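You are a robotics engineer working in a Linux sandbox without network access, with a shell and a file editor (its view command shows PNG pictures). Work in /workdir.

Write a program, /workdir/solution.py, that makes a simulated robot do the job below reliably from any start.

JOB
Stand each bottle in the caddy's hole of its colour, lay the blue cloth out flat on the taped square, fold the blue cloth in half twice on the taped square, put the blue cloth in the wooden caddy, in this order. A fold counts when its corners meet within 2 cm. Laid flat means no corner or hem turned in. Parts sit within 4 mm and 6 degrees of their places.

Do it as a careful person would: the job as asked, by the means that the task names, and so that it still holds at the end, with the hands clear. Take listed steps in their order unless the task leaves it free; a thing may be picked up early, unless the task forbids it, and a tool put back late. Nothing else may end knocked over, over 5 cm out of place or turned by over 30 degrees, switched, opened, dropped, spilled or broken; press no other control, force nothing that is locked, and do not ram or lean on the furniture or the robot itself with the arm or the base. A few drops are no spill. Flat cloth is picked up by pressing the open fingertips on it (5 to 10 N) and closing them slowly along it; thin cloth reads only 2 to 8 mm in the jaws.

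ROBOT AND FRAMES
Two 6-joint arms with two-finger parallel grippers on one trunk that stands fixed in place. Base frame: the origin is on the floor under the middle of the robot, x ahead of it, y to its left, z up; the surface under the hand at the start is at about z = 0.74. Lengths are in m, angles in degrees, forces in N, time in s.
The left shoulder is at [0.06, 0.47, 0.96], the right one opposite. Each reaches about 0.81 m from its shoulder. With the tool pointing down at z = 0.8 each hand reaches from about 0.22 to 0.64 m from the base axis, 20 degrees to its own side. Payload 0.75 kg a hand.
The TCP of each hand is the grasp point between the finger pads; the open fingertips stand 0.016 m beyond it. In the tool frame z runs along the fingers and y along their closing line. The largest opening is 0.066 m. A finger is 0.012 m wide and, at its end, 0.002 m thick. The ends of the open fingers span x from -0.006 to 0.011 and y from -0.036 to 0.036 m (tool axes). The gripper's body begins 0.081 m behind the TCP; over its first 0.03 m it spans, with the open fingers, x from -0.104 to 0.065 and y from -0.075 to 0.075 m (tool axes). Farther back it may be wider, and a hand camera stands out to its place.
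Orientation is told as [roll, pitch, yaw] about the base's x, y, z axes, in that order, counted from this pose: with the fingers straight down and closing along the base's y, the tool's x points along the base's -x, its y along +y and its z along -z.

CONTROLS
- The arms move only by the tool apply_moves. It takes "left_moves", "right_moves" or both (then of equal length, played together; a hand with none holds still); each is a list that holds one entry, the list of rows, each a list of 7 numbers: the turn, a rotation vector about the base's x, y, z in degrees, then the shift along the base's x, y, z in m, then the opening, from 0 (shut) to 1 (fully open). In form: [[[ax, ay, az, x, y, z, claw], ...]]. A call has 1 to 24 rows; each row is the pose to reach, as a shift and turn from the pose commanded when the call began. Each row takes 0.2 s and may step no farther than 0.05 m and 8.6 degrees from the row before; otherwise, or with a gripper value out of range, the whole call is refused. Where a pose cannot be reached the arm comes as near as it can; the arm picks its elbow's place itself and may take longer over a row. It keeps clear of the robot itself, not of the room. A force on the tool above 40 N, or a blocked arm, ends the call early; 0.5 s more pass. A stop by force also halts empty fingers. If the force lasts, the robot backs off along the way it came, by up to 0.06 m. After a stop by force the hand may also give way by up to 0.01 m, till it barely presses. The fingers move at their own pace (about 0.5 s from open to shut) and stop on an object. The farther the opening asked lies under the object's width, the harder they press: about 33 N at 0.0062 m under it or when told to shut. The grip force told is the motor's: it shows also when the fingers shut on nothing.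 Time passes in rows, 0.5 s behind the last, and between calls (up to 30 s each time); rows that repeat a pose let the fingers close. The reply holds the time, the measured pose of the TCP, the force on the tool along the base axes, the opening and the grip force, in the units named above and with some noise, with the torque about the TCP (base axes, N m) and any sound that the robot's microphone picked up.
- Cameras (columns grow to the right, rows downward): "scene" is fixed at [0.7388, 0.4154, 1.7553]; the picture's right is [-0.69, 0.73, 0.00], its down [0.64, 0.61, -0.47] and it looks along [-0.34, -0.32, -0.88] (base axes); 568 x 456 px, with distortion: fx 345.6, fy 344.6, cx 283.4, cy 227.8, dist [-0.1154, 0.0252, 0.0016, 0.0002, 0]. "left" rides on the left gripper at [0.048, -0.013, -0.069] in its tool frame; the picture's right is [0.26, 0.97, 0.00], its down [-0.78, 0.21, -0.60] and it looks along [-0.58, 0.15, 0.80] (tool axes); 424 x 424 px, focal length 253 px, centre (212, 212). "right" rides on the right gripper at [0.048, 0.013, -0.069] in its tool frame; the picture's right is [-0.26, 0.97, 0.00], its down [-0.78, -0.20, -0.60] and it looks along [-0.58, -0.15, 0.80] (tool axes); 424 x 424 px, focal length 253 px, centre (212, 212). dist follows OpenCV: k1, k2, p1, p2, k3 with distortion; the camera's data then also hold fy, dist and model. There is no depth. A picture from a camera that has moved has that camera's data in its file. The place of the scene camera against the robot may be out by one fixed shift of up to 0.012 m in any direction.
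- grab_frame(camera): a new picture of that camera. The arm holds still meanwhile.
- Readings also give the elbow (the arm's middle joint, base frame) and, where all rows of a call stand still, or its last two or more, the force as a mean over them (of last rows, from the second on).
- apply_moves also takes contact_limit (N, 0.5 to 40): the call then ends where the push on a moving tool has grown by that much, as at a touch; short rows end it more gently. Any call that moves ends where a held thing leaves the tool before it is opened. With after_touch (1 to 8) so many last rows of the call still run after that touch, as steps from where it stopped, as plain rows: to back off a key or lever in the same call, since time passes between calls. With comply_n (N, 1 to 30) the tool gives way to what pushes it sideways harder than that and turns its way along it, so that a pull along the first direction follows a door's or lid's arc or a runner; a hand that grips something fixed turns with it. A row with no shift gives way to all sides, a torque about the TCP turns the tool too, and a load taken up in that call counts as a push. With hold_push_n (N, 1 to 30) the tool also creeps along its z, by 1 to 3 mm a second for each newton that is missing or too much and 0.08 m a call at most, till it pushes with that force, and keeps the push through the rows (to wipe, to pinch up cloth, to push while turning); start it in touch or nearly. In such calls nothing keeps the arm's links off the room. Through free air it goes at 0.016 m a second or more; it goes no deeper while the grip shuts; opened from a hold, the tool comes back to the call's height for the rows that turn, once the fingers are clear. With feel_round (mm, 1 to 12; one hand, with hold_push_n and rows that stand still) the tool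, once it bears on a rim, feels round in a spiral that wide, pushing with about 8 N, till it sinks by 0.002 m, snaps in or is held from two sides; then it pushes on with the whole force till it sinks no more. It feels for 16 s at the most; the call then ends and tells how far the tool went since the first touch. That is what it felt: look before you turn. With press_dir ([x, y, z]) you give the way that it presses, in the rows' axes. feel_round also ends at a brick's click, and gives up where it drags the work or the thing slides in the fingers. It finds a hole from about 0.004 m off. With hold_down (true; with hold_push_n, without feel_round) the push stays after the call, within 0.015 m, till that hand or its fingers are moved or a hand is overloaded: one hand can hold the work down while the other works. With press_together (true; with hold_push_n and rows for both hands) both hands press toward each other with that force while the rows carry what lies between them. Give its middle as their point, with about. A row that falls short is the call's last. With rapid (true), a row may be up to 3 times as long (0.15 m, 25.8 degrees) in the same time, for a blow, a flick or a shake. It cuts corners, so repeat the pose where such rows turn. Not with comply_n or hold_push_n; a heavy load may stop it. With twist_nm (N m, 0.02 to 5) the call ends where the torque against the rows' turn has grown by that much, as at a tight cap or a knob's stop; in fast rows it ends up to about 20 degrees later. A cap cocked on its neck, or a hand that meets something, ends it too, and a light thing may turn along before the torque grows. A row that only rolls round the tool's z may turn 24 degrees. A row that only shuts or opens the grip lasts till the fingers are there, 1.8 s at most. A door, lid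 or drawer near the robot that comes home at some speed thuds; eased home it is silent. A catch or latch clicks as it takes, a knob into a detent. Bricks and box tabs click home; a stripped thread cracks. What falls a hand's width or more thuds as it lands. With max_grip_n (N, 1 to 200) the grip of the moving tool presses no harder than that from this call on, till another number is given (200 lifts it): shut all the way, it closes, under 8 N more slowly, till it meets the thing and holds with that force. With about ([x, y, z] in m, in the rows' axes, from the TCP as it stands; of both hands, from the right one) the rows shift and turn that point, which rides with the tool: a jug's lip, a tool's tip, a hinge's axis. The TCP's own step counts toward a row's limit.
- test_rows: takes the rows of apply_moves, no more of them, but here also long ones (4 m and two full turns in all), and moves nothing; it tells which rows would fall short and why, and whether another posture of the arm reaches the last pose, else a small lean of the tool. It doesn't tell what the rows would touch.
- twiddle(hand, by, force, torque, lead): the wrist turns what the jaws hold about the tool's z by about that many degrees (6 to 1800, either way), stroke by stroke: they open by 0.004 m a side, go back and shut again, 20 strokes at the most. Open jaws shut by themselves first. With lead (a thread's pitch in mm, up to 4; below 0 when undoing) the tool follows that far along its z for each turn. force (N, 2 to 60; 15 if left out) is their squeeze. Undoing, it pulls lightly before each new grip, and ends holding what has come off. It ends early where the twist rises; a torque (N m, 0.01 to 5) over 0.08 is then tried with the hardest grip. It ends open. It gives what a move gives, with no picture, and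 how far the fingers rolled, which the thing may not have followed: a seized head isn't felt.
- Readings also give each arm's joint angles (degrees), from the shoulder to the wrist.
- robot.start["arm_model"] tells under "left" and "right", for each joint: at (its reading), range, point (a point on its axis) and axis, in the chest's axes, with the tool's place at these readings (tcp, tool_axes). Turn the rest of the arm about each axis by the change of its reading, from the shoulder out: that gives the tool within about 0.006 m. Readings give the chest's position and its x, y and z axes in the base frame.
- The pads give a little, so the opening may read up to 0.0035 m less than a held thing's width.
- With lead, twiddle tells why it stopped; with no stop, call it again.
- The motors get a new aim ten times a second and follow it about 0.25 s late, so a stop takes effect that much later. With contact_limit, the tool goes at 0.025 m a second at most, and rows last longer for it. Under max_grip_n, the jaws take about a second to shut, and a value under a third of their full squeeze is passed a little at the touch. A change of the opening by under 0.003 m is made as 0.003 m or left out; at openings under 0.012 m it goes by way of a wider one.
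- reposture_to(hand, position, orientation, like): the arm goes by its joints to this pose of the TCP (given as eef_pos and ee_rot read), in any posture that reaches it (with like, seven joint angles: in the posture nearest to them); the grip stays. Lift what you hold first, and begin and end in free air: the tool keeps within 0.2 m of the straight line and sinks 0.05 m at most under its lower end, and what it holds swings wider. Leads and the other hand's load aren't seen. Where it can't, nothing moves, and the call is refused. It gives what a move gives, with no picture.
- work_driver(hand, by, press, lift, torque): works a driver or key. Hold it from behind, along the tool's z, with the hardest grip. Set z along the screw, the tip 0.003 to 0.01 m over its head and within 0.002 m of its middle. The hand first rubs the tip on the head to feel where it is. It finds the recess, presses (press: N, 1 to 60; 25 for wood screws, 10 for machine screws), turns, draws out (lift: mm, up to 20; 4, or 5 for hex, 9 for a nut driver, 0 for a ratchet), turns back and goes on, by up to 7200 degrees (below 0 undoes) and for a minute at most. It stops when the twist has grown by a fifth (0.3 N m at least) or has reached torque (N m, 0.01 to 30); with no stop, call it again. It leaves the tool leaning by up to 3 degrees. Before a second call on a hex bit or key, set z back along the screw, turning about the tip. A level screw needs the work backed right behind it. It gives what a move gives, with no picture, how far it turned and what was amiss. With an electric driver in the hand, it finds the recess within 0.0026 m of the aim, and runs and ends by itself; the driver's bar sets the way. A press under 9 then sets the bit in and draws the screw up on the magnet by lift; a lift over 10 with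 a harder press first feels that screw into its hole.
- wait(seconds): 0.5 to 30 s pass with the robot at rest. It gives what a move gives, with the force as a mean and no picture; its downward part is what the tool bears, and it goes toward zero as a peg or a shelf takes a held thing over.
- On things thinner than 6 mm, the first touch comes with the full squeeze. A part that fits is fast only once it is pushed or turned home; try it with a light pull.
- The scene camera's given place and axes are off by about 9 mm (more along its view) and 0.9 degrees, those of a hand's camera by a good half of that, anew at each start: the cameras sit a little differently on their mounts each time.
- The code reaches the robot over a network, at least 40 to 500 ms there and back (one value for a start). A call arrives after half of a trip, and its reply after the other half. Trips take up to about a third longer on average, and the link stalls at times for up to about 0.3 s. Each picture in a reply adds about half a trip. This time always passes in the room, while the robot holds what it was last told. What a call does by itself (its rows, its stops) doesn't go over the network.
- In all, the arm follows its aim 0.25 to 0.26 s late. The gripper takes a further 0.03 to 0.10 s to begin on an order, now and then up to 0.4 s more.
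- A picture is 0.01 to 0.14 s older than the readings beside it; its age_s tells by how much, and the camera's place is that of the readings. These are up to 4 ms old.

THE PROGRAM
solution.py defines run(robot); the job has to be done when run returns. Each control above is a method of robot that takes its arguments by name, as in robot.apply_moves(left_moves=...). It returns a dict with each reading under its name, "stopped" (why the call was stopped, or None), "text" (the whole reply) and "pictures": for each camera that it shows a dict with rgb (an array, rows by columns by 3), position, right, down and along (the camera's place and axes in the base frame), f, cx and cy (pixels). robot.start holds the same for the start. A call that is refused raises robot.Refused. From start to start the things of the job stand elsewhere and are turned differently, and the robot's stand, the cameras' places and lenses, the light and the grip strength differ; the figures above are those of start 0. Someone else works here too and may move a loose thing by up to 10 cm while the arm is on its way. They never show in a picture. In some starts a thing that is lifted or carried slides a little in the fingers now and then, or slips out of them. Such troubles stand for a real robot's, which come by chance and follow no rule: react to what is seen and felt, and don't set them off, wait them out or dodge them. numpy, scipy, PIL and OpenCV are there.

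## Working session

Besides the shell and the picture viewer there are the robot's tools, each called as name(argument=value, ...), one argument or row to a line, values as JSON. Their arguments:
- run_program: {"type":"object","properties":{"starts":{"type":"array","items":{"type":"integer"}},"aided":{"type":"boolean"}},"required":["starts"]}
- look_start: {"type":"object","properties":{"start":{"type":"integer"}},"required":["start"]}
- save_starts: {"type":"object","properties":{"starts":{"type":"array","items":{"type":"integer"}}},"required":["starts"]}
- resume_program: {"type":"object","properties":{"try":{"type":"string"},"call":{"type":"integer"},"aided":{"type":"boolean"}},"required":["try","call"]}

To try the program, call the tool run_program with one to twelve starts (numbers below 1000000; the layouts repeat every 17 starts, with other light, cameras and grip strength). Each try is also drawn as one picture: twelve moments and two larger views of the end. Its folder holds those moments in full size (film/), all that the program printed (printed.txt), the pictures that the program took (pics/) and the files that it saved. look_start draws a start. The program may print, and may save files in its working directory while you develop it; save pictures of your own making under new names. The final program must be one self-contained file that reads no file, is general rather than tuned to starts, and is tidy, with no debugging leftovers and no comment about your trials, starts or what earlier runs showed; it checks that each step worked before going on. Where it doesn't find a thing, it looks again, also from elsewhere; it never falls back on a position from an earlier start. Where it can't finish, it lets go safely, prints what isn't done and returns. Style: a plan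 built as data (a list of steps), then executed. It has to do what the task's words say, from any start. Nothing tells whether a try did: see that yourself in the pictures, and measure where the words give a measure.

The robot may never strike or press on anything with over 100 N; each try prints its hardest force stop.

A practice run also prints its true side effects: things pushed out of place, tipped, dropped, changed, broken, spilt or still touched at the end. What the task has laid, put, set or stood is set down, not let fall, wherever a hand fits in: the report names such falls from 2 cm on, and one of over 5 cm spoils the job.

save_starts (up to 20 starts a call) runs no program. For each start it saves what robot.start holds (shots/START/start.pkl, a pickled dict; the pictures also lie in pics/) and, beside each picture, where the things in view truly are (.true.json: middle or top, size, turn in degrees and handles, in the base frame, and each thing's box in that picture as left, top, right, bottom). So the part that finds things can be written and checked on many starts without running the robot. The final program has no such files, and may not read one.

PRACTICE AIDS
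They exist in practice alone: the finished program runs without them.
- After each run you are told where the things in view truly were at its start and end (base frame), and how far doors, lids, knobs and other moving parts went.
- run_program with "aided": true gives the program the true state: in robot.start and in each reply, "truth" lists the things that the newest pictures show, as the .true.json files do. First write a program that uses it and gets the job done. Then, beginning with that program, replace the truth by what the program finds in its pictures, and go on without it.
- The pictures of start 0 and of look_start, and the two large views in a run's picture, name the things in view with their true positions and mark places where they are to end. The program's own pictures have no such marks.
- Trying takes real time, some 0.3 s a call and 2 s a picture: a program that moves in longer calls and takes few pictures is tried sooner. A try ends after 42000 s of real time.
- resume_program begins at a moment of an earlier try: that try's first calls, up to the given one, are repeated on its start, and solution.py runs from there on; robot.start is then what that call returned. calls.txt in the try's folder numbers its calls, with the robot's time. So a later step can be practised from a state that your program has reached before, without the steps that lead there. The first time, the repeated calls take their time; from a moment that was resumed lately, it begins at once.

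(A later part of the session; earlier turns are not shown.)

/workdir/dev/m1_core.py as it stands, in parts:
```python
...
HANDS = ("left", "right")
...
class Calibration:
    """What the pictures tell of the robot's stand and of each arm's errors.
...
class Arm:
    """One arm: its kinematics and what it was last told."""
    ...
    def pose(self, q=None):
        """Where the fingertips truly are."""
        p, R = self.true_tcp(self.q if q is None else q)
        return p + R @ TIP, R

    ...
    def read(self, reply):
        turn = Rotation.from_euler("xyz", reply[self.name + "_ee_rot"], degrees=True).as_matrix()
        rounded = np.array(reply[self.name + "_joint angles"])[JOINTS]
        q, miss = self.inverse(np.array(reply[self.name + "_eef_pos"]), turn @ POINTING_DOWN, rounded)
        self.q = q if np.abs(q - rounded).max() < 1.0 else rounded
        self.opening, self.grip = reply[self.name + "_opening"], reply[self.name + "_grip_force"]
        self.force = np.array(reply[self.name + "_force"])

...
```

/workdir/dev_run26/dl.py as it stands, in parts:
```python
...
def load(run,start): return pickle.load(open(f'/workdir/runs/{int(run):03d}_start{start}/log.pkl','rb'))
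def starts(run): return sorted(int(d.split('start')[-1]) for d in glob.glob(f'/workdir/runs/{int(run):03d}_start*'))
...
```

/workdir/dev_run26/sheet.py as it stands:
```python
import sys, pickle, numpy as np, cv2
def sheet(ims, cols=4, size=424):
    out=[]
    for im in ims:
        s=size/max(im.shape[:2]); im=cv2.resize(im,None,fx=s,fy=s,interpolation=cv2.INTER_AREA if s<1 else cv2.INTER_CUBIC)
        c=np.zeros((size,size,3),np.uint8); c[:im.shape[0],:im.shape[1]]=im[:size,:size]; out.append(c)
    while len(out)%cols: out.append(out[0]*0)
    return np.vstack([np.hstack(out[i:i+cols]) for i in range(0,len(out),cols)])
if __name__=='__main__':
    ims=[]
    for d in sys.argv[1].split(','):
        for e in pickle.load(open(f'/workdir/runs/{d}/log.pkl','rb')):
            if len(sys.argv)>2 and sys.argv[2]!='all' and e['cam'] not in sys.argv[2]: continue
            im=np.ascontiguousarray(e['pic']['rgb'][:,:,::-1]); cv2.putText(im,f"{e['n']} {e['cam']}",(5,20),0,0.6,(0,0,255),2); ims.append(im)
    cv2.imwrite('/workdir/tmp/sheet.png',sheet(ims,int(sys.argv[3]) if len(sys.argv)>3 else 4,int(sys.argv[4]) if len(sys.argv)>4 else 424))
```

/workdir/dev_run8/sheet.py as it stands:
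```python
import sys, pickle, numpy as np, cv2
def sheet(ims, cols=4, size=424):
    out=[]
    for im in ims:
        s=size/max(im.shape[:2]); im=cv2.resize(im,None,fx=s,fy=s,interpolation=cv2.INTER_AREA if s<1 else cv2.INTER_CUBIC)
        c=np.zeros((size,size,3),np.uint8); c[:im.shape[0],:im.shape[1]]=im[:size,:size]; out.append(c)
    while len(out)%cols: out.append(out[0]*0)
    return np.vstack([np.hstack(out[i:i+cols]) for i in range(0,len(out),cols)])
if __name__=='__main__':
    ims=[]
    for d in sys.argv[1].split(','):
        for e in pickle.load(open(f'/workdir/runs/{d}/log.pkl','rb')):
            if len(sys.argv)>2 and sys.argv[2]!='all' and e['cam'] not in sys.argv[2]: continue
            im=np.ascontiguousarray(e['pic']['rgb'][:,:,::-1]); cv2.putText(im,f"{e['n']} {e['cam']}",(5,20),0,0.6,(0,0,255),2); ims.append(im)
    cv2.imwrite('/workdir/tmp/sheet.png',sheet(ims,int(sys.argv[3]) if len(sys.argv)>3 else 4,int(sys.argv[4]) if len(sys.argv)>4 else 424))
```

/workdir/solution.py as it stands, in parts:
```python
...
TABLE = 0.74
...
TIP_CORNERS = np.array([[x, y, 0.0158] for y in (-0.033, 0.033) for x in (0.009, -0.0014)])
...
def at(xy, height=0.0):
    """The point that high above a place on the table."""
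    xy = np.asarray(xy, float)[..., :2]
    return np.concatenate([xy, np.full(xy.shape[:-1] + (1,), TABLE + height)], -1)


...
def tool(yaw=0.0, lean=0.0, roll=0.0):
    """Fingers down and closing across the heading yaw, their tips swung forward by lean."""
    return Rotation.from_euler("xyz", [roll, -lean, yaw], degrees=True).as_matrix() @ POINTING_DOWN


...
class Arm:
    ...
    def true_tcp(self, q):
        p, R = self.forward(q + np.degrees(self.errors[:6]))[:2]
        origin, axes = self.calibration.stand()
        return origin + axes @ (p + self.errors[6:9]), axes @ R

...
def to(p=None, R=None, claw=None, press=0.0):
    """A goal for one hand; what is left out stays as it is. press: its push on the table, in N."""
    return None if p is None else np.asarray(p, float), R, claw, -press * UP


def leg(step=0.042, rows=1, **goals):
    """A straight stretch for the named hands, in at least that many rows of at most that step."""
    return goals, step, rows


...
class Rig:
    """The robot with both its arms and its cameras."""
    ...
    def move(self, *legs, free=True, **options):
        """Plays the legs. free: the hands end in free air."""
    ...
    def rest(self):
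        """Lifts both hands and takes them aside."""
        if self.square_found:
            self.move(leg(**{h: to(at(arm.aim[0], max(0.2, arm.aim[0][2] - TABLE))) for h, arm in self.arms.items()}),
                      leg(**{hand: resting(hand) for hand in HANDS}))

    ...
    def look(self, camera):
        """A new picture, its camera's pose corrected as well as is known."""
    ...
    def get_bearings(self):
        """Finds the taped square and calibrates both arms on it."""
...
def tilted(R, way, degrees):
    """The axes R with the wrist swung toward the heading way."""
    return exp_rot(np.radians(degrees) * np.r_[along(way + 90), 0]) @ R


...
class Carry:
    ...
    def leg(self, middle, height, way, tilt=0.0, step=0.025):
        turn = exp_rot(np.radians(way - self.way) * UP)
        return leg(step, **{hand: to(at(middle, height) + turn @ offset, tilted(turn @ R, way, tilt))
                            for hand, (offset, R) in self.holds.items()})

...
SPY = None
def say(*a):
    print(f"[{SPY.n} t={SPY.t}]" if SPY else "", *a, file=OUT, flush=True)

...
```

```bash
cd /workdir && sed -n 480,711p dev/m1_core.py
```

```text
    def learn_offset(self):
        """In free air, what the arm is off by shows where its command truly lies."""
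        found = self.wanted + 0.9 * (self.q - self.wanted)
        (p, R), (p_wanted, R_wanted) = self.forward(found)[:2], self.forward(self.wanted)[:2]
        self.told, self.wanted = (self.told[0] + p - p_wanted, R @ R_wanted.T @ self.told[1]), found

    def camera(self, q):
        p, R = self.true_tcp(q)
        return p + R @ (self.mount[0] + self.errors[9:12]), R @ exp_rot(self.errors[12:]) @ self.mount[1]

    def posture_of(self, view):
        R = view.R @ self.mount[1].T
        return self.inverse(view.p - R @ self.mount[0], R, self.q)[0]

    def tips_in_picture(self, view, points=TIP_CORNERS):
        local = (points * [1, self.side, 1] - self.mount[0] - self.errors[9:12]) @ exp_rot(self.errors[12:]) @ self.mount[1]
        return local[:, :2] / local[:, 2:] * view.focal + view.centre


def between(a, b, shares, turn=None):
    """Waypoints (p, R, claw, push) on the straight way from a to b; the hand turns the short way or by turn."""
    (swing, yaw), (last_swing, last_yaw) = swing_and_yaw(a[1]), swing_and_yaw(b[1])
    turn = wrap(last_yaw - yaw) if turn is None else turn
    return [(a[0] + (b[0] - a[0]) * s, exp_rot(swing + (last_swing - swing) * s) @ tool(yaw + turn * s),
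             a[2] + (b[2] - a[2]) * s, a[3] + (b[3] - a[3]) * s) for s in shares]


def to(p=None, R=None, claw=None, press=0.0):
    """A goal for one hand; what is left out stays as it is. press: its push on the table, in N."""
    return None if p is None else np.asarray(p, float), R, claw, -press * UP


def leg(step=0.042, rows=1, **goals):
    """A straight stretch for the named hands, in at least that many rows of at most that step."""
    return goals, step, rows


def resting(hand):
    return to([-0.12, SIDE[hand] * 0.42, TABLE + 0.32], tool(-SIDE[hand] * 45), 1.0)


class Rig:
    """The robot with both its arms and its cameras."""

    def __init__(self, robot):
        self.robot = robot
        self.calibration = Calibration()
        self.arms = {hand: Arm(hand, robot.start, self.calibration) for hand in HANDS}
        self.square_found, self.moves = False, 0

    def route(self, legs):
        hands = [hand for hand in HANDS if any(hand in goals for goals, _, _ in legs)]
        now = {h: (*self.arms[h].aim, self.arms[h].claw, self.arms[h].push) for h in hands}
        paths = {h: [] for h in hands}
        for goals, step, rows in legs:
            ends = {h: tuple(old if new is None else new for old, new in zip(now[h], goals.get(h, now[h])))
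                    for h in hands}
            turns = {h: self.arms[h].yaw_of(*ends[h][:2]) - self.arms[h].yaw_of(*now[h][:2]) for h in hands}
            for h in hands:
                angle = max(abs(turns[h]), turn_between(ends[h][1], now[h][1]))
                rows = max(rows, dist(ends[h][0], now[h][0]) / step, angle / 7.4)
            rows = int(np.ceil(rows))
            for h in hands:
                paths[h] += between(now[h], ends[h], np.arange(1, rows + 1) / rows, turns[h])
            now = ends
        return paths

    def commands(self, paths):
        """Rows {hand: (p, R, claw, 0)} of commanded poses, none farther apart than a row may step."""
        rows = [{h: (*self.arms[h].told, self.arms[h].claw, 0) for h in paths}]
        for waypoints in zip(*paths.values()):
            last = rows[-1]
            row = {h: (*self.arms[h].order(p, R, push), claw, 0) for h, (p, R, claw, push) in zip(paths, waypoints)}
            parts = max(max(dist(row[h][0], last[h][0]) / 0.0495, turn_between(row[h][1], last[h][1]) / 8.55) for h in row)
            parts = max(1, int(np.ceil(parts)))
            pieces = {h: between(last[h], row[h], np.arange(1, parts + 1) / parts) for h in row}
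            rows += [{h: pieces[h][k] for h in row} for k in range(parts)]
        return rows[1:]

    def move(self, *legs, free=True, **options):
        """Plays the legs. free: the hands end in free air."""
        paths = self.route(legs)
        rows = self.commands(paths)
        self.moves += 1
        for first in range(0, len(rows), 24):
            part = rows[first:first + 24]
            moves = {}
            for hand in paths:
                p0, R0 = self.arms[hand].told
                moves[hand + "_moves"] = [[[*np.degrees(log_rot(R @ R0.T)).tolist(), *(p - p0).tolist(),
                                            float(np.clip(claw, 0, 1))] for p, R, claw, _ in (row[hand] for row in part)]]
            reply = self.robot.apply_moves(**moves, **options)
            for arm in self.arms.values():
                arm.read(reply)
            for hand in paths:
                p, R, self.arms[hand].claw, _ = part[-1][hand]
                self.arms[hand].told = (p, R)
            if reply["stopped"]:
                for hand in paths:
                    self.arms[hand].resume()
                raise Stopped(reply["stopped"])
        for hand in paths:
            if free and not self.arms[hand].push.any():
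                self.arms[hand].learn_offset()

    def come_anew(self, **goals):
        """Comes down on the goals from a little above, so that the joints' friction acts as it did before."""
        goals = {h: (self.arms[h].aim[0] if goal[0] is None else goal[0], *goal[1:]) for h, goal in goals.items()}
        self.move(leg(rows=2, **{h: (goal[0] + 0.009 * UP, *goal[1:]) for h, goal in goals.items()}), leg(rows=2, **goals))

    def settle(self, hands, tolerance=0.002, upright=0.003):
        """Works off what the hands still miss their aim by."""
        for _ in range(3):
            misses = {h: self.arms[h].pose()[0] - self.arms[h].aim[0] for h in hands}
            say("      settle", {h: np.round(m * 1000, 1).tolist() for h, m in misses.items()})  #dev
            off = [h for h, miss in misses.items() if np.hypot(*miss[:2]) > tolerance or abs(miss[2]) > upright]
            if not off:
                return
            self.come_anew(**{h: to() for h in off})

    def press(self, forces):
        """Presses the fingertips down from just over the table; gives for each hand the push to ask for."""
        asked = dict(forces)
        for _ in range(4):
            self.move(leg(rows=2, **{h: to(press=asked[h]) for h in forces}), leg(**{h: to(press=asked[h]) for h in forces}))
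            lacking = {h: force + FRICTION_FORCE - self.arms[h].force[2] for h, force in forces.items()}
            say("press", asked, {h: (self.arms[h].force.tolist(), round(self.arms[h].pose()[0][2] - TABLE, 4)) for h in forces})  #dev
            if all(-5 < lack < 2 for lack in lacking.values()):
                break
            asked = {h: float(np.clip(asked[h] + 0.8 * lacking[h], 1, force + 11)) for h, force in forces.items()}
        return asked

    def rest(self):
        """Lifts both hands and takes them aside."""
        if self.square_found:
            self.move(leg(**{h: to(at(arm.aim[0], max(0.2, arm.aim[0][2] - TABLE))) for h, arm in self.arms.items()}),
                      leg(**{hand: resting(hand) for hand in HANDS}))

    def is_resting(self):
        return all(dist(arm.pose()[0], resting(hand)[0]) < 0.05 for hand, arm in self.arms.items())

    def look(self, camera):
        """A new picture, its camera's pose corrected as well as is known."""
        view = View(self.robot.grab_frame(camera=camera)["pictures"][camera])
        if camera == "scene":
            origin, axes = self.calibration.stand()
            view.p, view.R = origin + axes @ view.p, axes @ view.R
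            if self.square_found:
                register(view, 0.03, 0.04)
            return view
        arm = self.arms[camera]
        q = arm.posture_of(view)
        if not arm.mount_known and arm.opening > JAW - 0.001:
            self.calibrate_mount(arm, view)
        view.clear = self.clear_of_fingers(arm, view)
        view.p, view.R = arm.camera(q)
        if self.square_found:
            arm.calibrations += self.calibrate_arm(arm, view, q)
        view.tool = arm.pose(q)
        return view

    def find_square(self, camera):
        """Looks for the taped square, from whose middle all positions are told from then on."""
        found = search_square(self.look(camera))
        if found:
            centre, yaw = found
            self.calibration.rough_stand = np.array([-centre @ along(yaw), -centre @ along(yaw + 90), -np.radians(yaw)])
            self.square_found = True
            for arm in self.arms.values():
                arm.aim = arm.pose(arm.wanted)
        return self.square_found

    def get_bearings(self):
        """Finds the taped square and calibrates both arms on it."""
        for hand in HANDS:
            self.look(hand)
        if not self.square_found and not any(self.find_square(camera) for camera in ("scene", *HANDS)):
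            self.move(leg(**{hand: to([0.3, SIDE[hand] * 0.25, TABLE + 0.35], tool(-SIDE[hand] * 70), 1.0) for hand in HANDS}))
            raise Trouble("the taped square is not to be seen")
        for place, height, yaw, lean in (((-0.08, 0.21), 0.35, -90, 10), ((0.0, 0.2), 0.24, -90, 0), ((-0.12, 0.16), 0.25, -20, 0)):
            self.move(leg(**{h: to(at(np.array(place) * [1, SIDE[h]], height), tool(SIDE[h] * yaw, lean), 1.0) for h in HANDS}),
                      leg(left=to(), right=to()))
            for hand in HANDS:
                self.look(hand)
        say("calibrated", [(a.calibrations, a.mount_known) for a in self.arms.values()], self.calibration.stand()[0])  #dev
        self.move(leg(left=resting("left")))

    def has_bearings(self):
        return all(arm.calibrations > 0 for arm in self.arms.values())

    def calibrate_mount(self, arm, view):
        """The open fingertips in the picture tell how the camera sits on the hand."""
        tips = find_fingertips(view, arm.side, arm.tips_in_picture(view))
        if tips is None:
            return
        fit, before = self.calibration, self.calibration.state()
        fit.take(lambda: (arm.tips_in_picture(view) - tips).ravel(), np.eye(8))
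        arm.mount_known = np.abs(arm.tips_in_picture(view) - tips).max() < 2.5
        if not arm.mount_known:
            fit.errors, fit.evidence, fit.information = before

    def calibrate_arm(self, arm, view, q):
        """The tape in the picture tells where the hand truly is; gives whether it showed well enough."""
        doubt = np.diag(np.linalg.inv(self.calibration.information))[arm.share]
        information = register(view, *((0.02, 0.08) if doubt[3:5].sum() > np.radians(1.5) ** 2 else (0.004, 0.012)))
        if information is None:
            return False
        scatter = np.diag(np.repeat([0.0007, 0.002], 3) ** 2)

        def misfit():
            p, R = arm.camera(q)
            return np.r_[p - view.p, log_rot(R @ view.R.T)]

        self.calibration.take(misfit, information @ np.linalg.inv(np.eye(6) + scatter @ information))
        trust = np.linalg.inv(scatter)
        change = np.linalg.solve(information + trust, trust @ misfit())
        view.p, view.R = view.p + change[:3], exp_rot(change[3:]) @ view.R
        return True

    @staticmethod
    def clear_of_fingers(arm, view):
        """One where the hand's own fingers do not hide the view."""
        clear = np.ones(view.rgb.shape[:2], np.float32)
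        for sign in (-1, 1):
            inner = arm.opening / 2 - 0.001
            section = [(0.011, 0.003, 0.017), (-0.003, 0.003, 0.017), (0.021, 0.022, -0.024), (-0.016, 0.02, -0.06)]
            points = np.array([[x, sign * (inner + y), z] for x, thick, z in section for y in (0, thick)]
                              + [[0.024, sign * (inner + 0.05), -0.03], [-0.016, sign * (inner + 0.05), -0.06]])
            hull = cv2.convexHull(np.round(arm.tips_in_picture(view, points)).astype(np.int32))
            cv2.fillConvexPoly(clear, hull, 0)
        return clear
```

```bash
cd /workdir/dev && cat > t54.py <<'E'
from dl import *
import re
run=sys.argv[1]; want=sys.argv[2]
for s in starts(run):
    f=f'/workdir/runs/{int(run):03d}_start{s}'
    D=pickle.load(open(f+'/calls.pkl','rb')); L=load(run,s); T=open(f+'/out.txt').read()
    cal=Calibration(); arms={h:Arm(h,D['start'],cal) for h in HANDS}
    calls=D['calls']
    for m in re.finditer(r'\[(\d+) t=[0-9.]+\] ('+want+')',T):
        n=int(m.group(1))
        k=next((i for i in range(n,len(calls)) if calls[i][1].get('max_grip_n')==200),None)
        if k is None or k>n+16: continue
        e=[e for e in L if e['n']<=k][-1]; cal.errors,_,_,cal.rough_stand=e['cal']
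        pre=[i for i in range(n,k) if 'left_eef_pos' in calls[i][2]]
        out=[]
        for h,a in arms.items():
            r=[]
            for i in (pre[1 if len(pre)<5 else 2],k-1,k,k+1):
                a.read(calls[i][2]); p,R=a.pose(); r.append((np.degrees(R[2,1]),np.array(calls[i][2][h+'_torque'])@R[:,0],a.force[2],a.opening))
            r=np.array(r)
            out.append(f"{h[0]} roll {np.round(r[:,0],1)} tq {np.round(r[:,1],2)} F {r[1,2]:.0f} op {r[3,3]*1000:.1f}")
        print(s,n,' | '.join(out))
E
python3 t54.py 28 "FOLD 2"
```

```text
36 336 l roll [-0.3  0.   0.1 -0.2] tq [-0.19 -0.11 -0.11 -0.2 ] F 19 op 12.1 | r roll [3.2 3.1 3.5 3. ] tq [ 0.48  0.35 -0.07 -0.01] F 9 op 12.4
36 353 l roll [-0.   0.1  0.2 -0.1] tq [-0.1  -0.2   0.13 -0.02] F 23 op 2.5 | r roll [4.4 5.6 5.6 5.3] tq [ 0.19  0.53 -0.14  0.14] F 13 op 0.0
36 371 l roll [ 0.1  0.2  0.1 -0.3] tq [-0.17  0.17 -0.18 -0.19] F 26 op 12.8 | r roll [5.7 5.8 6.1 6. ] tq [ 0.14  0.11 -0.08  0.12] F 14 op 13.5
36 389 l roll [ 0.2 -0.1 -0.2 -0.3] tq [-0.17 -0.03  0.07  0.03] F 23 op 13.1 | r roll [6.6 6.8 6.4 6.4] tq [0.17 0.1  0.22 0.14] F 14 op 0.0
36 405 l roll [-0.2 -0.  -0.  -0. ] tq [-0.17  0.01 -0.12 -0.08] F 22 op 12.8 | r roll [2.6 3.  2.8 3.4] tq [ 0.3   0.04 -0.15 -0.13] F 14 op 11.2
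38 328 l roll [ 0.6 -0.  -0.   0.3] tq [-0.18  0.04  0.06  0.2 ] F 19 op 12.5 | r roll [3.  2.9 2.9 2.8] tq [ 0.17  0.13 -0.05 -0.01] F 11 op 13.6
38 346 l roll [ 0.2 -0.1  0.1  0.1] tq [-0.18 -0.19 -0.04 -0.08] F 26 op 11.6 | r roll [2.  2.5 2.3 2.2] tq [ 0.19 -0.05 -0.09  0.16] F 12 op 11.9
38 365 l roll [-0.2  0.1  0.   0.2] tq [-0.21 -0.07  0.04  0.11] F 25 op 11.6 | r roll [-0.3  0.8  1.   0.7] tq [-0.15  0.07 -0.18  0.11] F 10 op 11.3
39 295 l roll [-0.2  0.1 -0.   0.1] tq [ 0.1  -0.04 -0.06 -0.08] F 10 op 4.2 | r roll [ 0.4  0.  -0.1 -0.1] tq [-0.15  0.18  0.11 -0.1 ] F 18 op 3.4
40 255 l roll [ 0.1 -0.1 -0.1  0. ] tq [-0.23 -0.29 -0.02  0.2 ] F 23 op 2.7 | r roll [3.3 3.2 2.9 2.9] tq [0.09 0.14 0.09 0.15] F 10 op 0.7
40 274 l roll [-0.   0.1  0.1 -0.3] tq [-0.22 -0.03 -0.05  0.27] F 19 op 3.4 | r roll [0.8 1.1 1.1 1.3] tq [ 0.17  0.46  0.33 -0.16] F 12 op 2.0
41 496 l roll [ 0.1  0.2 -0.2  0.1] tq [-0.02  0.11  0.06  0.07] F 14 op 11.5 | r roll [-0.1 -0.1 -0.2  0.2] tq [ 0.19  0.22  0.12 -0.21] F 24 op 13.3
42 205 l roll [ 0.2 -0.1 -0.1 -0.4] tq [-0.21 -0.06 -0.08  0.  ] F 18 op 4.8 | r roll [-0.2 -0.1 -0.2 -0.3] tq [ 0.2  -0.27  0.24 -0.19] F 13 op 4.5
44 280 l roll [0.1 0.2 0.2 0. ] tq [-0.2  -0.04  0.17  0.01] F 19 op 4.4 | r roll [1.9 1.8 1.7 1.7] tq [ 0.09  0.56  0.11 -0.08] F 12 op 2.1
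46 303 l roll [-0.1  0.2  0.1 -0.1] tq [-0.14 -0.18  0.13  0.17] F 25 op 3.6 | r roll [3.7 3.8 3.5 3.6] tq [0.15 0.49 0.04 0.17] F 12 op 2.1
46 482 l roll [ 0.2 -0.1 -0.1  0. ] tq [-0.11 -0.26  0.03  0.24] F 22 op 12.5 | r roll [5.4 5.8 5.6 5.6] tq [-0.14  0.22 -0.2  -0.16] F 13 op 11.2
46 501 l roll [ 0.   0.   0.2 -0.2] tq [-0.17 -0.17 -0.08 -0.12] F 17 op 13.5 | r roll [4.8 5.  5.  4.6] tq [ 0.18  0.56 -0.05 -0.13] F 14 op 12.5
```

```bash
cd /workdir && sed -n 1,75p dev/m1_core.py
```

```text
from contextlib import suppress
from functools import cached_property
from itertools import permutations, product
from typing import Callable, NamedTuple

import cv2
import numpy as np
from scipy.ndimage import gaussian_filter1d, minimum_filter1d, uniform_filter1d
from scipy.optimize import brentq, least_squares, linear_sum_assignment
from scipy.spatial.distance import cdist
from scipy.spatial.transform import Rotation

cv2.setNumThreads(1)

HANDS = ("left", "right")
SIDE = {"left": 1, "right": -1}
OTHER = {"left": "right", "right": "left"}
TABLE = 0.74
UP = np.array([0.0, 0.0, 1.0])

# The gripper. Poses in this program are those of the point midway between the fingertips.
JAW = 0.066
TIP = np.array([0.004, 0.0, 0.016])
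TIP_CORNERS = np.array([[x, y, 0.0158] for y in (-0.033, 0.033) for x in (0.009, -0.0014)])
POINTING_DOWN = np.diag([-1.0, 1.0, -1.0])

# The joints: dead band by friction and sag (degrees), stiffness (N m a degree).
JOINTS = [0, 1, 3, 4, 5, 6]
FRICTION = np.array([0.15, 0.85, 0.45, 0.13, 0.25, 0.2])
SAG = np.array([0.0, -1.1, 0.0, 0.0, -0.3, 0.0])
STIFFNESS = np.array([4.0, 4.0, 6.0, 3.0, 4.0, 2.0])
FRICTION_FORCE = 3.0
# How far the wrist may go from the shoulder, and how far the elbow stays bent (degrees).
SPAN, LEAST_BEND = 0.586, 30.0

# The taped square: half the distance between the tapes' middles along x and y, and the tape's width.
SQUARE_HALF = np.array([0.16, 0.18])
TAPE = 0.02


class Trouble(Exception):
    """An attempt at a step has gone wrong."""


class Stopped(Trouble):
    """The robot has ended a move early."""


# ---------------------------------------------------------------- geometry

def unit(v):
    v = np.asarray(v, float)
    return v / (np.linalg.norm(v, axis=-1, keepdims=True) + 1e-12)


def dist(a, b):
    return float(np.linalg.norm(np.asarray(a, float) - b))


def at(xy, height=0.0):
    """The point that high above a place on the table."""
    xy = np.asarray(xy, float)[..., :2]
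    return np.concatenate([xy, np.full(xy.shape[:-1] + (1,), TABLE + height)], -1)


def heading(v):
    return float(np.degrees(np.arctan2(v[1], v[0])))


def along(degrees):
    return np.array([np.cos(np.radians(degrees)), np.sin(np.radians(degrees))])


def wrap(degrees, period=360.0):
    return (degrees + period / 2) % period - period / 2
```

```bash
cd /workdir/dev
cat > e11.py <<'E'
@harness
def run(robot):
    rig = Rig(robot)
    rig.get_bearings()
    sets = {"f2q": dict(left=((-0.08, 0.0), -40, 30), right=((0.0, -0.07), -40, -16)),
            "f1": dict(left=((0.0, 0.115), -90, 16), right=((0.0, -0.115), 90, 16)),
            "hem": dict(left=((-0.11, 0.12), -90, 16), right=((-0.11, -0.12), 90, 16)),
            "x": dict(left=((-0.05, 0.12), 0, 8), right=((-0.05, -0.12), 0, 8))}
    for name, hands in sets.items():
        def goals(roll, h, push=0.0):
            return {k: to(at(p, h + 0.033 * abs(np.sin(np.radians(roll)))), tilted(tool(yaw, lean), yaw + 90, roll), 1.0, push) for k, (p, yaw, lean) in hands.items()}
        rig.move(leg(**goals(0, 0.09)), leg(**goals(0, 0.09)))
        for h in HANDS: rig.look(h)
        for roll in (3, -3, 1.5, -1.5, 0, 3, -3):
            rig.move(leg(0.03, **goals(roll, 0.02)), leg(0.01, **goals(roll, 0.007)))
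            for F in (10, 20):
                rig.move(leg(**goals(roll, 0)), leg(rows=2, **goals(roll, 0, F)), leg(rows=2, **goals(roll, 0, F)), free=False)
                row = []
                for h in HANDS:
                    a = rig.arms[h]; p, R = a.true_tcp(a.q)
                    z = (p + TIP_CORNERS @ R.T)[:, 2] - TABLE
                    row += [np.degrees(np.arcsin(R[2, 1])), z[:2].min() * 1000, z[2:].min() * 1000, a.force[2], np.array(SPY.last[h + "_torque"]) @ R[:, 0]]
                say("TOUCH", name, roll, F, *np.round(row, 3))
        rig.move(leg(**goals(0, 0.09)))
    rig.rest()
E
cd /workdir && cat dev/build.py && ls -la build.py 2>/dev/null; cd dev && python3 build.py e11.py && tail -3 ../solution.py
```

```text
import sys,glob,os,shutil
os.chdir('/workdir/dev')
parts=sorted(glob.glob('m[0-9]_*.py'))
if sys.argv[1:] and sys.argv[1]!='final': parts+=['devlog.py']+sys.argv[1:]
src='\n\n'.join(open(p).read().rstrip('\n')+'\n' for p in parts)
if sys.argv[1:]==['final']: src=''.join(l for l in src.splitlines(True) if not l.rstrip().endswith('#dev'))
compile(src,'solution.py','exec')
open('../solution.py','w').write(src); print(parts,len(src.split('\n')),'lines')
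['m1_core.py', 'm2_see_bottles.py', 'm3_see_cloth.py', 'm4_bottles.py', 'm5_cloth.py', 'm6_plan.py', 'devlog.py', 'e11.py'] 2080 lines
                say("TOUCH", name, roll, F, *np.round(row, 3))
        rig.move(leg(**goals(0, 0.09)))
    rig.rest()
```

run_program(
  starts=[36,38,40,42,44,46],
  aided=true,
)

```text
start 36: the program ran to its end; ended at 130 s after 87 calls; force stops 1, the hardest at 44 N; side effects: none; picture: runs/029_start36/film.png
truly, at the start (base frame, m): white squeeze bottle middle [0.273, -0.344, 0.794], turned -15.0 degrees; violet squeeze bottle middle [0.272, -0.252, 0.794], turned -152.0 degrees; teal squeeze bottle middle [0.26, -0.41, 0.794], turned 95.0 degrees; black squeeze bottle middle [0.329, -0.507, 0.794], turned 132.0 degrees; blue cloth middle [0.6, 0.335, 0.754], its own corners [[0.644, 0.372, 0.741], [0.694, 0.321, 0.748], [0.484, 0.256, 0.741], [0.487, 0.41, 0.743]], 42% lying open; taped square top [0.432, 0.0, 0.74], turned -90.0 degrees; wooden caddy top [0.475, -0.35, 0.745], turned -90.0 degrees; wooden caddy middle [0.447, -0.35, 0.756], turned -90.0 degrees; yellow t-shirt middle [0.367, 0.338, 0.762], its own corners (two of the hem, then the upper outer ends) [[0.344, 0.389, 0.743], [0.373, 0.334, 0.742], [0.305, 0.306, 0.741], [0.482, 0.382, 0.741]], the middle of its top edge [0.402, 0.293, 0.742], 22% lying open
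truly, at the end (base frame, m): white squeeze bottle middle [0.273, -0.344, 0.794], turned -15.0 degrees; violet squeeze bottle middle [0.272, -0.252, 0.794], turned -152.0 degrees; teal squeeze bottle middle [0.26, -0.41, 0.794], turned 95.0 degrees; black squeeze bottle middle [0.329, -0.507, 0.794], turned 132.0 degrees; blue cloth middle [0.6, 0.335, 0.754], its own corners [[0.644, 0.372, 0.741], [0.694, 0.321, 0.748], [0.484, 0.256, 0.741], [0.487, 0.41, 0.743]], 42% lying open; taped square top [0.432, 0.0, 0.74], turned -90.0 degrees; wooden caddy top [0.475, -0.35, 0.745], turned -90.0 degrees; yellow t-shirt middle [0.367, 0.338, 0.762], its own corners (two of the hem, then the upper outer ends) [[0.344, 0.389, 0.743], [0.373, 0.334, 0.742], [0.305, 0.306, 0.741], [0.482, 0.382, 0.741]], the middle of its top edge [0.402, 0.293, 0.742], 22% lying open; wooden caddy middle [0.447, -0.35, 0.756], turned -90.0 degrees; canvas post middle [0.342, 0.506, 0.766], turned 180.0 degrees; canvas post middle [0.392, 0.506, 0.766], turned 180.0 degrees; canvas post middle [0.442, 0.506, 0.766], turned 180.0 degrees; canvas post middle [0.492, 0.506, 0.766], turned 180.0 degrees; parts board middle [0.442, 0.53, 0.746], turned -90.0 degrees; folded yellow t-shirt middle [0.753, -0.11, 0.75], turned -91.0 degrees; steel ball middle [0.342, 0.554, 0.76], turned 180.0 degrees
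EXCEPTION

start 38: the program ran to its end; ended at 165 s after 114 calls; force stops 0; side effects: none; picture: runs/029_start38/film.png
truly, at the start (base frame, m): white squeeze bottle middle [0.262, -0.423, 0.794], turned -178.0 degrees; violet squeeze bottle middle [0.267, -0.244, 0.794], turned -176.0 degrees; teal squeeze bottle middle [0.321, -0.581, 0.794], turned -15.0 degrees; black squeeze bottle middle [0.277, -0.345, 0.794], turned -172.0 degrees; blue cloth middle [0.567, 0.361, 0.757], its own corners [[0.593, 0.371, 0.741], [0.634, 0.263, 0.763], [0.587, 0.404, 0.767], [0.513, 0.47, 0.742]], 31% lying open; taped square top [0.432, 0.0, 0.74], turned -90.0 degrees; wooden caddy top [0.475, -0.35, 0.745], turned -90.0 degrees; wooden caddy middle [0.447, -0.35, 0.756], turned -90.0 degrees; yellow t-shirt middle [0.367, 0.338, 0.762], its own corners (two of the hem, then the upper outer ends) [[0.344, 0.389, 0.743], [0.373, 0.334, 0.742], [0.305, 0.306, 0.741], [0.482, 0.382, 0.741]], the middle of its top edge [0.402, 0.293, 0.742], 22% lying open
truly, at the end (base frame, m): white squeeze bottle middle [0.262, -0.423, 0.794], turned -178.0 degrees; violet squeeze bottle middle [0.267, -0.244, 0.794], turned -176.0 degrees; teal squeeze bottle middle [0.321, -0.581, 0.794], turned -15.0 degrees; black squeeze bottle middle [0.277, -0.345, 0.794], turned -172.0 degrees; blue cloth middle [0.567, 0.361, 0.757], its own corners [[0.593, 0.371, 0.741], [0.634, 0.263, 0.763], [0.587, 0.404, 0.767], [0.513, 0.47, 0.742]], 31% lying open; taped square top [0.432, 0.0, 0.74], turned -90.0 degrees; wooden caddy top [0.475, -0.35, 0.745], turned -90.0 degrees; canvas post middle [0.342, 0.506, 0.766], turned 180.0 degrees; yellow t-shirt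 middle [0.367, 0.338, 0.762], its own corners (two of the hem, then the upper outer ends) [[0.344, 0.389, 0.743], [0.373, 0.334, 0.742], [0.305, 0.306, 0.741], [0.482, 0.382, 0.741]], the middle of its top edge [0.402, 0.293, 0.742], 22% lying open; canvas post middle [0.392, 0.506, 0.766], turned 180.0 degrees; steel ball middle [0.342, 0.554, 0.76], turned 180.0 degrees; canvas post middle [0.442, 0.506, 0.766], turned 180.0 degrees; wooden caddy middle [0.447, -0.35, 0.756], turned -90.0 degrees; steel ball middle [0.392, 0.554, 0.76], turned 180.0 degrees; steel ball middle [0.442, 0.554, 0.76], turned 180.0 degrees; canvas post middle [0.492, 0.506, 0.766], turned 180.0 degrees

start 40: the program ran to its end; ended at 172 s after 114 calls; force stops 0; side effects: none; picture: runs/029_start40/film.png
truly, at the start (base frame, m): white squeeze bottle middle [0.298, -0.535, 0.794], turned 150.0 degrees; violet squeeze bottle middle [0.272, -0.218, 0.794], turned -29.0 degrees; teal squeeze bottle middle [0.29, -0.399, 0.794], turned -151.0 degrees; black squeeze bottle middle [0.271, -0.299, 0.794], turned -49.0 degrees; blue cloth middle [0.616, 0.323, 0.758], its own corners [[0.647, 0.342, 0.741], [0.705, 0.318, 0.743], [0.512, 0.32, 0.764], [0.514, 0.376, 0.741]], 28% lying open; taped square top [0.432, 0.0, 0.74], turned -90.0 degrees; wooden caddy top [0.475, -0.35, 0.745], turned -90.0 degrees; wooden caddy middle [0.447, -0.35, 0.756], turned -90.0 degrees; yellow t-shirt middle [0.367, 0.338, 0.762], its own corners (two of the hem, then the upper outer ends) [[0.344, 0.389, 0.743], [0.373, 0.334, 0.742], [0.305, 0.306, 0.741], [0.482, 0.382, 0.741]], the middle of its top edge [0.402, 0.293, 0.742], 22% lying open
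truly, at the end (base frame, m): white squeeze bottle middle [0.298, -0.535, 0.794], turned 150.0 degrees; violet squeeze bottle middle [0.272, -0.218, 0.794], turned -29.0 degrees; teal squeeze bottle middle [0.29, -0.399, 0.794], turned -151.0 degrees; black squeeze bottle middle [0.271, -0.299, 0.794], turned -49.0 degrees; blue cloth middle [0.616, 0.323, 0.758], its own corners [[0.647, 0.342, 0.741], [0.705, 0.318, 0.743], [0.512, 0.32, 0.764], [0.514, 0.376, 0.741]], 28% lying open; taped square top [0.432, 0.0, 0.74], turned -90.0 degrees; wooden caddy top [0.475, -0.35, 0.745], turned -90.0 degrees; canvas post middle [0.342, 0.506, 0.766], turned 180.0 degrees; yellow t-shirt middle [0.367, 0.338, 0.762], its own corners (two of the hem, then the upper outer ends) [[0.344, 0.389, 0.743], [0.373, 0.334, 0.742], [0.305, 0.306, 0.741], [0.482, 0.382, 0.741]], the middle of its top edge [0.402, 0.293, 0.742], 22% lying open; canvas post middle [0.392, 0.506, 0.766], turned 180.0 degrees; steel ball middle [0.342, 0.554, 0.76], turned 180.0 degrees; canvas post middle [0.442, 0.506, 0.766], turned 180.0 degrees; wooden caddy middle [0.447, -0.35, 0.756], turned -90.0 degrees; steel ball middle [0.392, 0.554, 0.76], turned 180.0 degrees; steel ball middle [0.442, 0.554, 0.76], turned 180.0 degrees; canvas post middle [0.492, 0.506, 0.766], turned 180.0 degrees

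start 42: the program ran to its end; ended at 198 s after 114 calls; force stops 0; side effects: none; picture: runs/029_start42/film.png
truly, at the start (base frame, m): white squeeze bottle middle [0.284, -0.285, 0.794], turned -177.0 degrees; violet squeeze bottle middle [0.286, -0.228, 0.794], turned -152.0 degrees; teal squeeze bottle middle [0.267, -0.426, 0.794], turned 76.0 degrees; black squeeze bottle middle [0.28, -0.522, 0.794], turned -153.0 degrees; blue cloth middle [0.6, 0.345, 0.753], its own corners [[0.631, 0.347, 0.741], [0.679, 0.306, 0.741], [0.56, 0.266, 0.741], [0.505, 0.451, 0.741]], 37% lying open; taped square top [0.432, 0.0, 0.74], turned -90.0 degrees; wooden caddy top [0.475, -0.35, 0.745], turned -90.0 degrees; wooden caddy middle [0.447, -0.35, 0.756], turned -90.0 degrees; yellow t-shirt middle [0.367, 0.338, 0.762], its own corners (two of the hem, then the upper outer ends) [[0.344, 0.389, 0.743], [0.373, 0.334, 0.742], [0.305, 0.306, 0.741], [0.482, 0.382, 0.741]], the middle of its top edge [0.402, 0.293, 0.742], 22% lying open
truly, at the end (base frame, m): white squeeze bottle middle [0.284, -0.285, 0.794], turned -177.0 degrees; violet squeeze bottle middle [0.286, -0.228, 0.794], turned -152.0 degrees; teal squeeze bottle middle [0.267, -0.426, 0.794], turned 76.0 degrees; black squeeze bottle middle [0.28, -0.522, 0.794], turned -153.0 degrees; blue cloth middle [0.6, 0.345, 0.753], its own corners [[0.631, 0.347, 0.741], [0.679, 0.306, 0.741], [0.56, 0.266, 0.741], [0.505, 0.451, 0.741]], 37% lying open; taped square top [0.432, 0.0, 0.74], turned -90.0 degrees; wooden caddy top [0.475, -0.35, 0.745], turned -90.0 degrees; canvas post middle [0.342, 0.506, 0.766], turned 180.0 degrees; yellow t-shirt middle [0.367, 0.338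, 0.762], its own corners (two of the hem, then the upper outer ends) [[0.344, 0.389, 0.743], [0.373, 0.334, 0.742], [0.305, 0.306, 0.741], [0.482, 0.382, 0.741]], the middle of its top edge [0.402, 0.293, 0.742], 22% lying open; canvas post middle [0.392, 0.506, 0.766], turned 180.0 degrees; steel ball middle [0.342, 0.554, 0.76], turned 180.0 degrees; canvas post middle [0.442, 0.506, 0.766], turned 180.0 degrees; wooden caddy middle [0.447, -0.35, 0.756], turned -90.0 degrees; steel ball middle [0.392, 0.554, 0.76], turned 180.0 degrees; steel ball middle [0.442, 0.554, 0.76], turned 180.0 degrees; canvas post middle [0.492, 0.506, 0.766], turned 180.0 degrees

start 44: the program ran to its end; ended at 168 s after 114 calls; force stops 0; side effects: none; picture: runs/029_start44/film.png
truly, at the start (base frame, m): white squeeze bottle middle [0.264, -0.428, 0.794], turned 82.0 degrees; violet squeeze bottle middle [0.285, -0.254, 0.794], turned 159.0 degrees; teal squeeze bottle middle [0.34, -0.55, 0.794], turned 38.0 degrees; black squeeze bottle middle [0.295, -0.314, 0.794], turned 176.0 degrees; blue cloth middle [0.613, 0.335, 0.762], its own corners [[0.635, 0.346, 0.741], [0.66, 0.231, 0.741], [0.653, 0.345, 0.798], [0.528, 0.386, 0.741]], 30% lying open; taped square top [0.432, 0.0, 0.74], turned -90.0 degrees; wooden caddy top [0.475, -0.35, 0.745], turned -90.0 degrees; wooden caddy middle [0.447, -0.35, 0.756], turned -90.0 degrees; yellow t-shirt middle [0.367, 0.338, 0.762], its own corners (two of the hem, then the upper outer ends) [[0.344, 0.389, 0.743], [0.373, 0.334, 0.742], [0.305, 0.306, 0.741], [0.482, 0.382, 0.741]], the middle of its top edge [0.402, 0.293, 0.742], 22% lying open
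truly, at the end (base frame, m): white squeeze bottle middle [0.264, -0.428, 0.794], turned 82.0 degrees; violet squeeze bottle middle [0.285, -0.254, 0.794], turned 159.0 degrees; teal squeeze bottle middle [0.34, -0.55, 0.794], turned 38.0 degrees; black squeeze bottle middle [0.295, -0.314, 0.794], turned 176.0 degrees; blue cloth middle [0.613, 0.335, 0.762], its own corners [[0.635, 0.346, 0.741], [0.66, 0.231, 0.741], [0.653, 0.345, 0.798], [0.528, 0.386, 0.741]], 30% lying open; taped square top [0.432, 0.0, 0.74], turned -90.0 degrees; wooden caddy top [0.475, -0.35, 0.745], turned -90.0 degrees; canvas post middle [0.342, 0.506, 0.766], turned 180.0 degrees; yellow t-shirt middle [0.367, 0.338, 0.762], its own corners (two of the hem, then the upper outer ends) [[0.344, 0.389, 0.743], [0.373, 0.334, 0.742], [0.305, 0.306, 0.741], [0.482, 0.382, 0.741]], the middle of its top edge [0.402, 0.293, 0.742], 22% lying open; canvas post middle [0.392, 0.506, 0.766], turned 180.0 degrees; steel ball middle [0.342, 0.554, 0.76], turned 180.0 degrees; canvas post middle [0.442, 0.506, 0.766], turned 180.0 degrees; wooden caddy middle [0.447, -0.35, 0.756], turned -90.0 degrees; steel ball middle [0.392, 0.554, 0.76], turned 180.0 degrees; steel ball middle [0.442, 0.554, 0.76], turned 180.0 degrees; canvas post middle [0.492, 0.506, 0.766], turned 180.0 degrees

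start 46: the program ran to its end; ended at 166 s after 114 calls; force stops 0; side effects: none; picture: runs/029_start46/film.png
truly, at the start (base frame, m): white squeeze bottle middle [0.323, -0.564, 0.794], turned -179.0 degrees; violet squeeze bottle middle [0.273, -0.246, 0.794], turned -94.0 degrees; teal squeeze bottle middle [0.274, -0.399, 0.794], turned -169.0 degrees; black squeeze bottle middle [0.286, -0.313, 0.794], turned 179.0 degrees; blue cloth middle [0.593, 0.301, 0.752], its own corners [[0.635, 0.321, 0.741], [0.625, 0.212, 0.741], [0.561, 0.204, 0.746], [0.503, 0.41, 0.741]], 47% lying open; taped square top [0.432, 0.0, 0.74], turned -90.0 degrees; wooden caddy top [0.475, -0.35, 0.745], turned -90.0 degrees; wooden caddy middle [0.447, -0.35, 0.756], turned -90.0 degrees; yellow t-shirt middle [0.367, 0.338, 0.762], its own corners (two of the hem, then the upper outer ends) [[0.344, 0.389, 0.743], [0.373, 0.334, 0.742], [0.305, 0.306, 0.741], [0.482, 0.382, 0.741]], the middle of its top edge [0.402, 0.293, 0.742], 22% lying open
truly, at the end (base frame, m): white squeeze bottle middle [0.323, -0.564, 0.794], turned -179.0 degrees; violet squeeze bottle middle [0.273, -0.246, 0.794], turned -94.0 degrees; teal squeeze bottle middle [0.274, -0.399, 0.794], turned -169.0 degrees; black squeeze bottle middle [0.286, -0.313, 0.794], turned 179.0 degrees; blue cloth middle [0.593, 0.301, 0.752], its own corners [[0.635, 0.321, 0.741], [0.625, 0.212, 0.741], [0.561, 0.204, 0.746], [0.503, 0.41, 0.741]], 47% lying open; taped square top [0.432, 0.0, 0.74], turned -90.0 degrees; wooden caddy top [0.475, -0.35, 0.745], turned -90.0 degrees; canvas post middle [0.342, 0.506, 0.766], turned 180.0 degrees; yellow t-shirt middle [0.367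, 0.338, 0.762], its own corners (two of the hem, then the upper outer ends) [[0.344, 0.389, 0.743], [0.373, 0.334, 0.742], [0.305, 0.306, 0.741], [0.482, 0.382, 0.741]], the middle of its top edge [0.402, 0.293, 0.742], 22% lying open; canvas post middle [0.392, 0.506, 0.766], turned 180.0 degrees; steel ball middle [0.342, 0.554, 0.76], turned 180.0 degrees; canvas post middle [0.442, 0.506, 0.766], turned 180.0 degrees; wooden caddy middle [0.447, -0.35, 0.756], turned -90.0 degrees; steel ball middle [0.392, 0.554, 0.76], turned 180.0 degrees; steel ball middle [0.442, 0.554, 0.76], turned 180.0 degrees; canvas post middle [0.492, 0.506, 0.766], turned 180.0 degrees
```

```bash
cd /workdir/dev && cat > t55.py <<'E'
import re,glob,numpy as np,sys
np.set_printoptions(suppress=True,linewidth=200,precision=2)
for f in sorted(glob.glob(f'/workdir/runs/{sys.argv[1]}_start*/out.txt')):
    rows={}
    for l in open(f):
        if 'TOUCH' in l:
            t=l.split('TOUCH')[1].split(); rows.setdefault(t[0],[]).append([float(x) for x in t[1:]])
    print(f.split('/')[-2])
    for k,r in rows.items():
        r=np.array(r); out=[]
        for o in (2,7):
            roll,zA,zB,F,tq=r[:,o:o+5].T
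            if len(r)<8: continue
            def res(e):
                z=np.minimum(zA-33*np.radians(e),zB+33*np.radians(e)); A=np.c_[np.ones(len(z)),F]
                c=np.linalg.lstsq(A,z,rcond=None)[0]; return np.std(z-A@c),c
            es=np.arange(-2.5,2.5,0.02); e=es[np.argmin([res(e)[0] for e in es])]
            out.append(f"eps {e:5.2f} rms {res(e)[0]:.2f} z0 {res(e)[1][0]:5.2f} dz/N {res(e)[1][1]:.3f}")
        print('  ',k,' | '.join(out))
E
python3 t55.py 029; grep TOUCH ../runs/029_start38/out.txt | head -14 | cut -d' ' -f3-; grep -B3 STOPPED ../runs/029_start36/out.txt | cut -c1-200 | head
```

```text
029_start36
   f2q eps  0.26 rms 0.10 z0  0.19 dz/N -0.027 | eps  0.04 rms 0.10 z0 -0.38 dz/N 0.001
   f1 eps  0.18 rms 0.11 z0 -0.06 dz/N -0.031 | eps -0.06 rms 0.09 z0 -0.33 dz/N -0.010
   hem eps  0.20 rms 0.11 z0  0.26 dz/N -0.025 | eps -0.04 rms 0.06 z0 -0.60 dz/N 0.005
029_start38
   f2q eps -0.08 rms 0.12 z0  0.02 dz/N -0.015 | eps -0.16 rms 0.13 z0 -0.28 dz/N -0.012
   f1 eps  0.12 rms 0.08 z0 -0.90 dz/N -0.005 | eps  0.00 rms 0.13 z0 -0.97 dz/N -0.000
   hem eps  0.22 rms 0.13 z0 -0.70 dz/N 0.013 | eps -0.02 rms 0.07 z0 -0.27 dz/N -0.003
   x eps  0.00 rms 0.08 z0 -0.00 dz/N -0.002 | eps -0.08 rms 0.09 z0 -0.61 dz/N 0.008
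029_start40
   f2q eps -0.20 rms 0.13 z0 -0.64 dz/N -0.033 | eps  0.02 rms 0.13 z0 -0.16 dz/N 0.004
   f1 eps  0.02 rms 0.12 z0 -0.32 dz/N -0.034 | eps -0.06 rms 0.11 z0 -0.28 dz/N -0.003
   hem eps -0.06 rms 0.12 z0 -0.78 dz/N -0.027 | eps  0.14 rms 0.12 z0  0.05 dz/N 0.003
   x eps  0.00 rms 0.09 z0 -0.43 dz/N -0.039 | eps  0.02 rms 0.08 z0  0.52 dz/N -0.002
029_start42
   f2q eps -0.12 rms 0.10 z0 -0.74 dz/N 0.019 | eps  0.06 rms 0.14 z0 -0.59 dz/N -0.034
   f1 eps  0.06 rms 0.08 z0 -0.07 dz/N 0.028 | eps -0.06 rms 0.11 z0 -1.16 dz/N -0.034
   hem eps -0.14 rms 0.11 z0 -0.63 dz/N 0.021 | eps  0.10 rms 0.12 z0 -1.46 dz/N -0.021
   x eps -0.28 rms 0.10 z0 -0.30 dz/N 0.021 | eps  0.00 rms 0.14 z0 -1.34 dz/N -0.023
029_start44
   f2q eps -0.32 rms 0.12 z0 -1.00 dz/N -0.002 | eps  0.26 rms 0.07 z0 -0.82 dz/N -0.020
   f1 eps -0.20 rms 0.07 z0  0.11 dz/N -0.011 | eps  0.12 rms 0.06 z0 -0.56 dz/N -0.024
   hem eps -0.36 rms 0.13 z0 -1.12 dz/N 0.007 | eps  0.10 rms 0.10 z0 -0.50 dz/N -0.017
   x eps -0.10 rms 0.09 z0 -0.75 dz/N -0.008 | eps  0.26 rms 0.09 z0 -0.20 dz/N -0.019
029_start46
   f2q eps -0.14 rms 0.08 z0 -0.96 dz/N -0.016 | eps -0.08 rms 0.08 z0 -0.77 dz/N 0.008
   f1 eps -0.12 rms 0.13 z0  0.19 dz/N -0.032 | eps -0.02 rms 0.12 z0 -1.01 dz/N 0.002
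   hem eps -0.16 rms 0.09 z0 -0.40 dz/N -0.022 | eps  0.00 rms 0.10 z0 -0.94 dz/N 0.007
   x eps -0.30 rms 0.08 z0 -0.05 dz/N -0.019 | eps  0.14 rms 0.10 z0 -0.97 dz/N 0.003
TOUCH f2q 3 10 -2.504 2.728 -0.156 18.1 -0.654 -2.424 2.547 -0.245 16.3 -0.312
TOUCH f2q 3 20 -2.255 2.356 -0.241 29.3 -0.974 -1.969 1.883 -0.385 27.6 -0.699
TOUCH f2q -3 10 2.532 -0.067 2.849 17.1 0.778 2.616 -0.626 2.386 16.5 0.971
TOUCH f2q -3 20 1.794 -0.433 1.633 20.8 0.558 2.721 -0.455 2.678 24.6 1.127
TOUCH f2q 1.5 10 -1.265 1.142 -0.315 22.6 -0.855 -1.016 0.683 -0.488 13.1 -0.219
TOUCH f2q 1.5 20 -0.824 0.56 -0.389 30.9 -1.083 -1.021 0.641 -0.535 22.7 -0.59
TOUCH f2q -1.5 10 0.324 -0.316 0.057 17.0 -0.084 2.094 -0.296 2.115 10.8 0.186
TOUCH f2q -1.5 20 0.325 -0.216 0.158 21.4 0.346 2.277 -0.468 2.155 18.3 0.676
TOUCH f2q 0 10 0.275 -0.651 -0.334 21.8 0.191 0.329 -0.732 -0.354 15.1 0.644
TOUCH f2q 0 20 0.283 -0.624 -0.298 36.1 -0.714 0.544 -0.923 -0.296 28.1 1.192
TOUCH f2q 3 10 -2.82 2.991 -0.257 20.3 -0.637 -2.473 2.509 -0.339 14.6 -0.674
TOUCH f2q 3 20 -2.49 2.44 -0.428 31.9 -1.104 -2.148 1.981 -0.494 21.9 -0.916
TOUCH f2q -3 10 2.455 -0.293 2.534 19.4 0.5 3.227 -0.565 3.15 9.8 0.117
TOUCH f2q -3 20 2.217 -0.312 2.24 30.8 0.849 3.051 -0.657 2.856 22.7 1.009
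[83 t=122.8] TOUCH hem 3 10 -3.122 3.422 -0.173 13.7 -0.43 -3.167 3.292 -0.354 22.8 -0.961
[84 t=124.6] TOUCH hem 3 20 -3.426 3.494 -0.449 23.8 -0.566 -2.861 2.904 -0.39 30.8 -1.096
[86 t=127.8] TOUCH hem -3 10 2.956 -0.35 3.054 22.3 0.762 2.982 -0.485 2.948 18.3 0.784
[87 t=129.5] STOPPED stopped in row 5 (left hand): the force on the tool passed its limit at 44 N (the readings are from after the stop); the commanded pose is now the measured one
```

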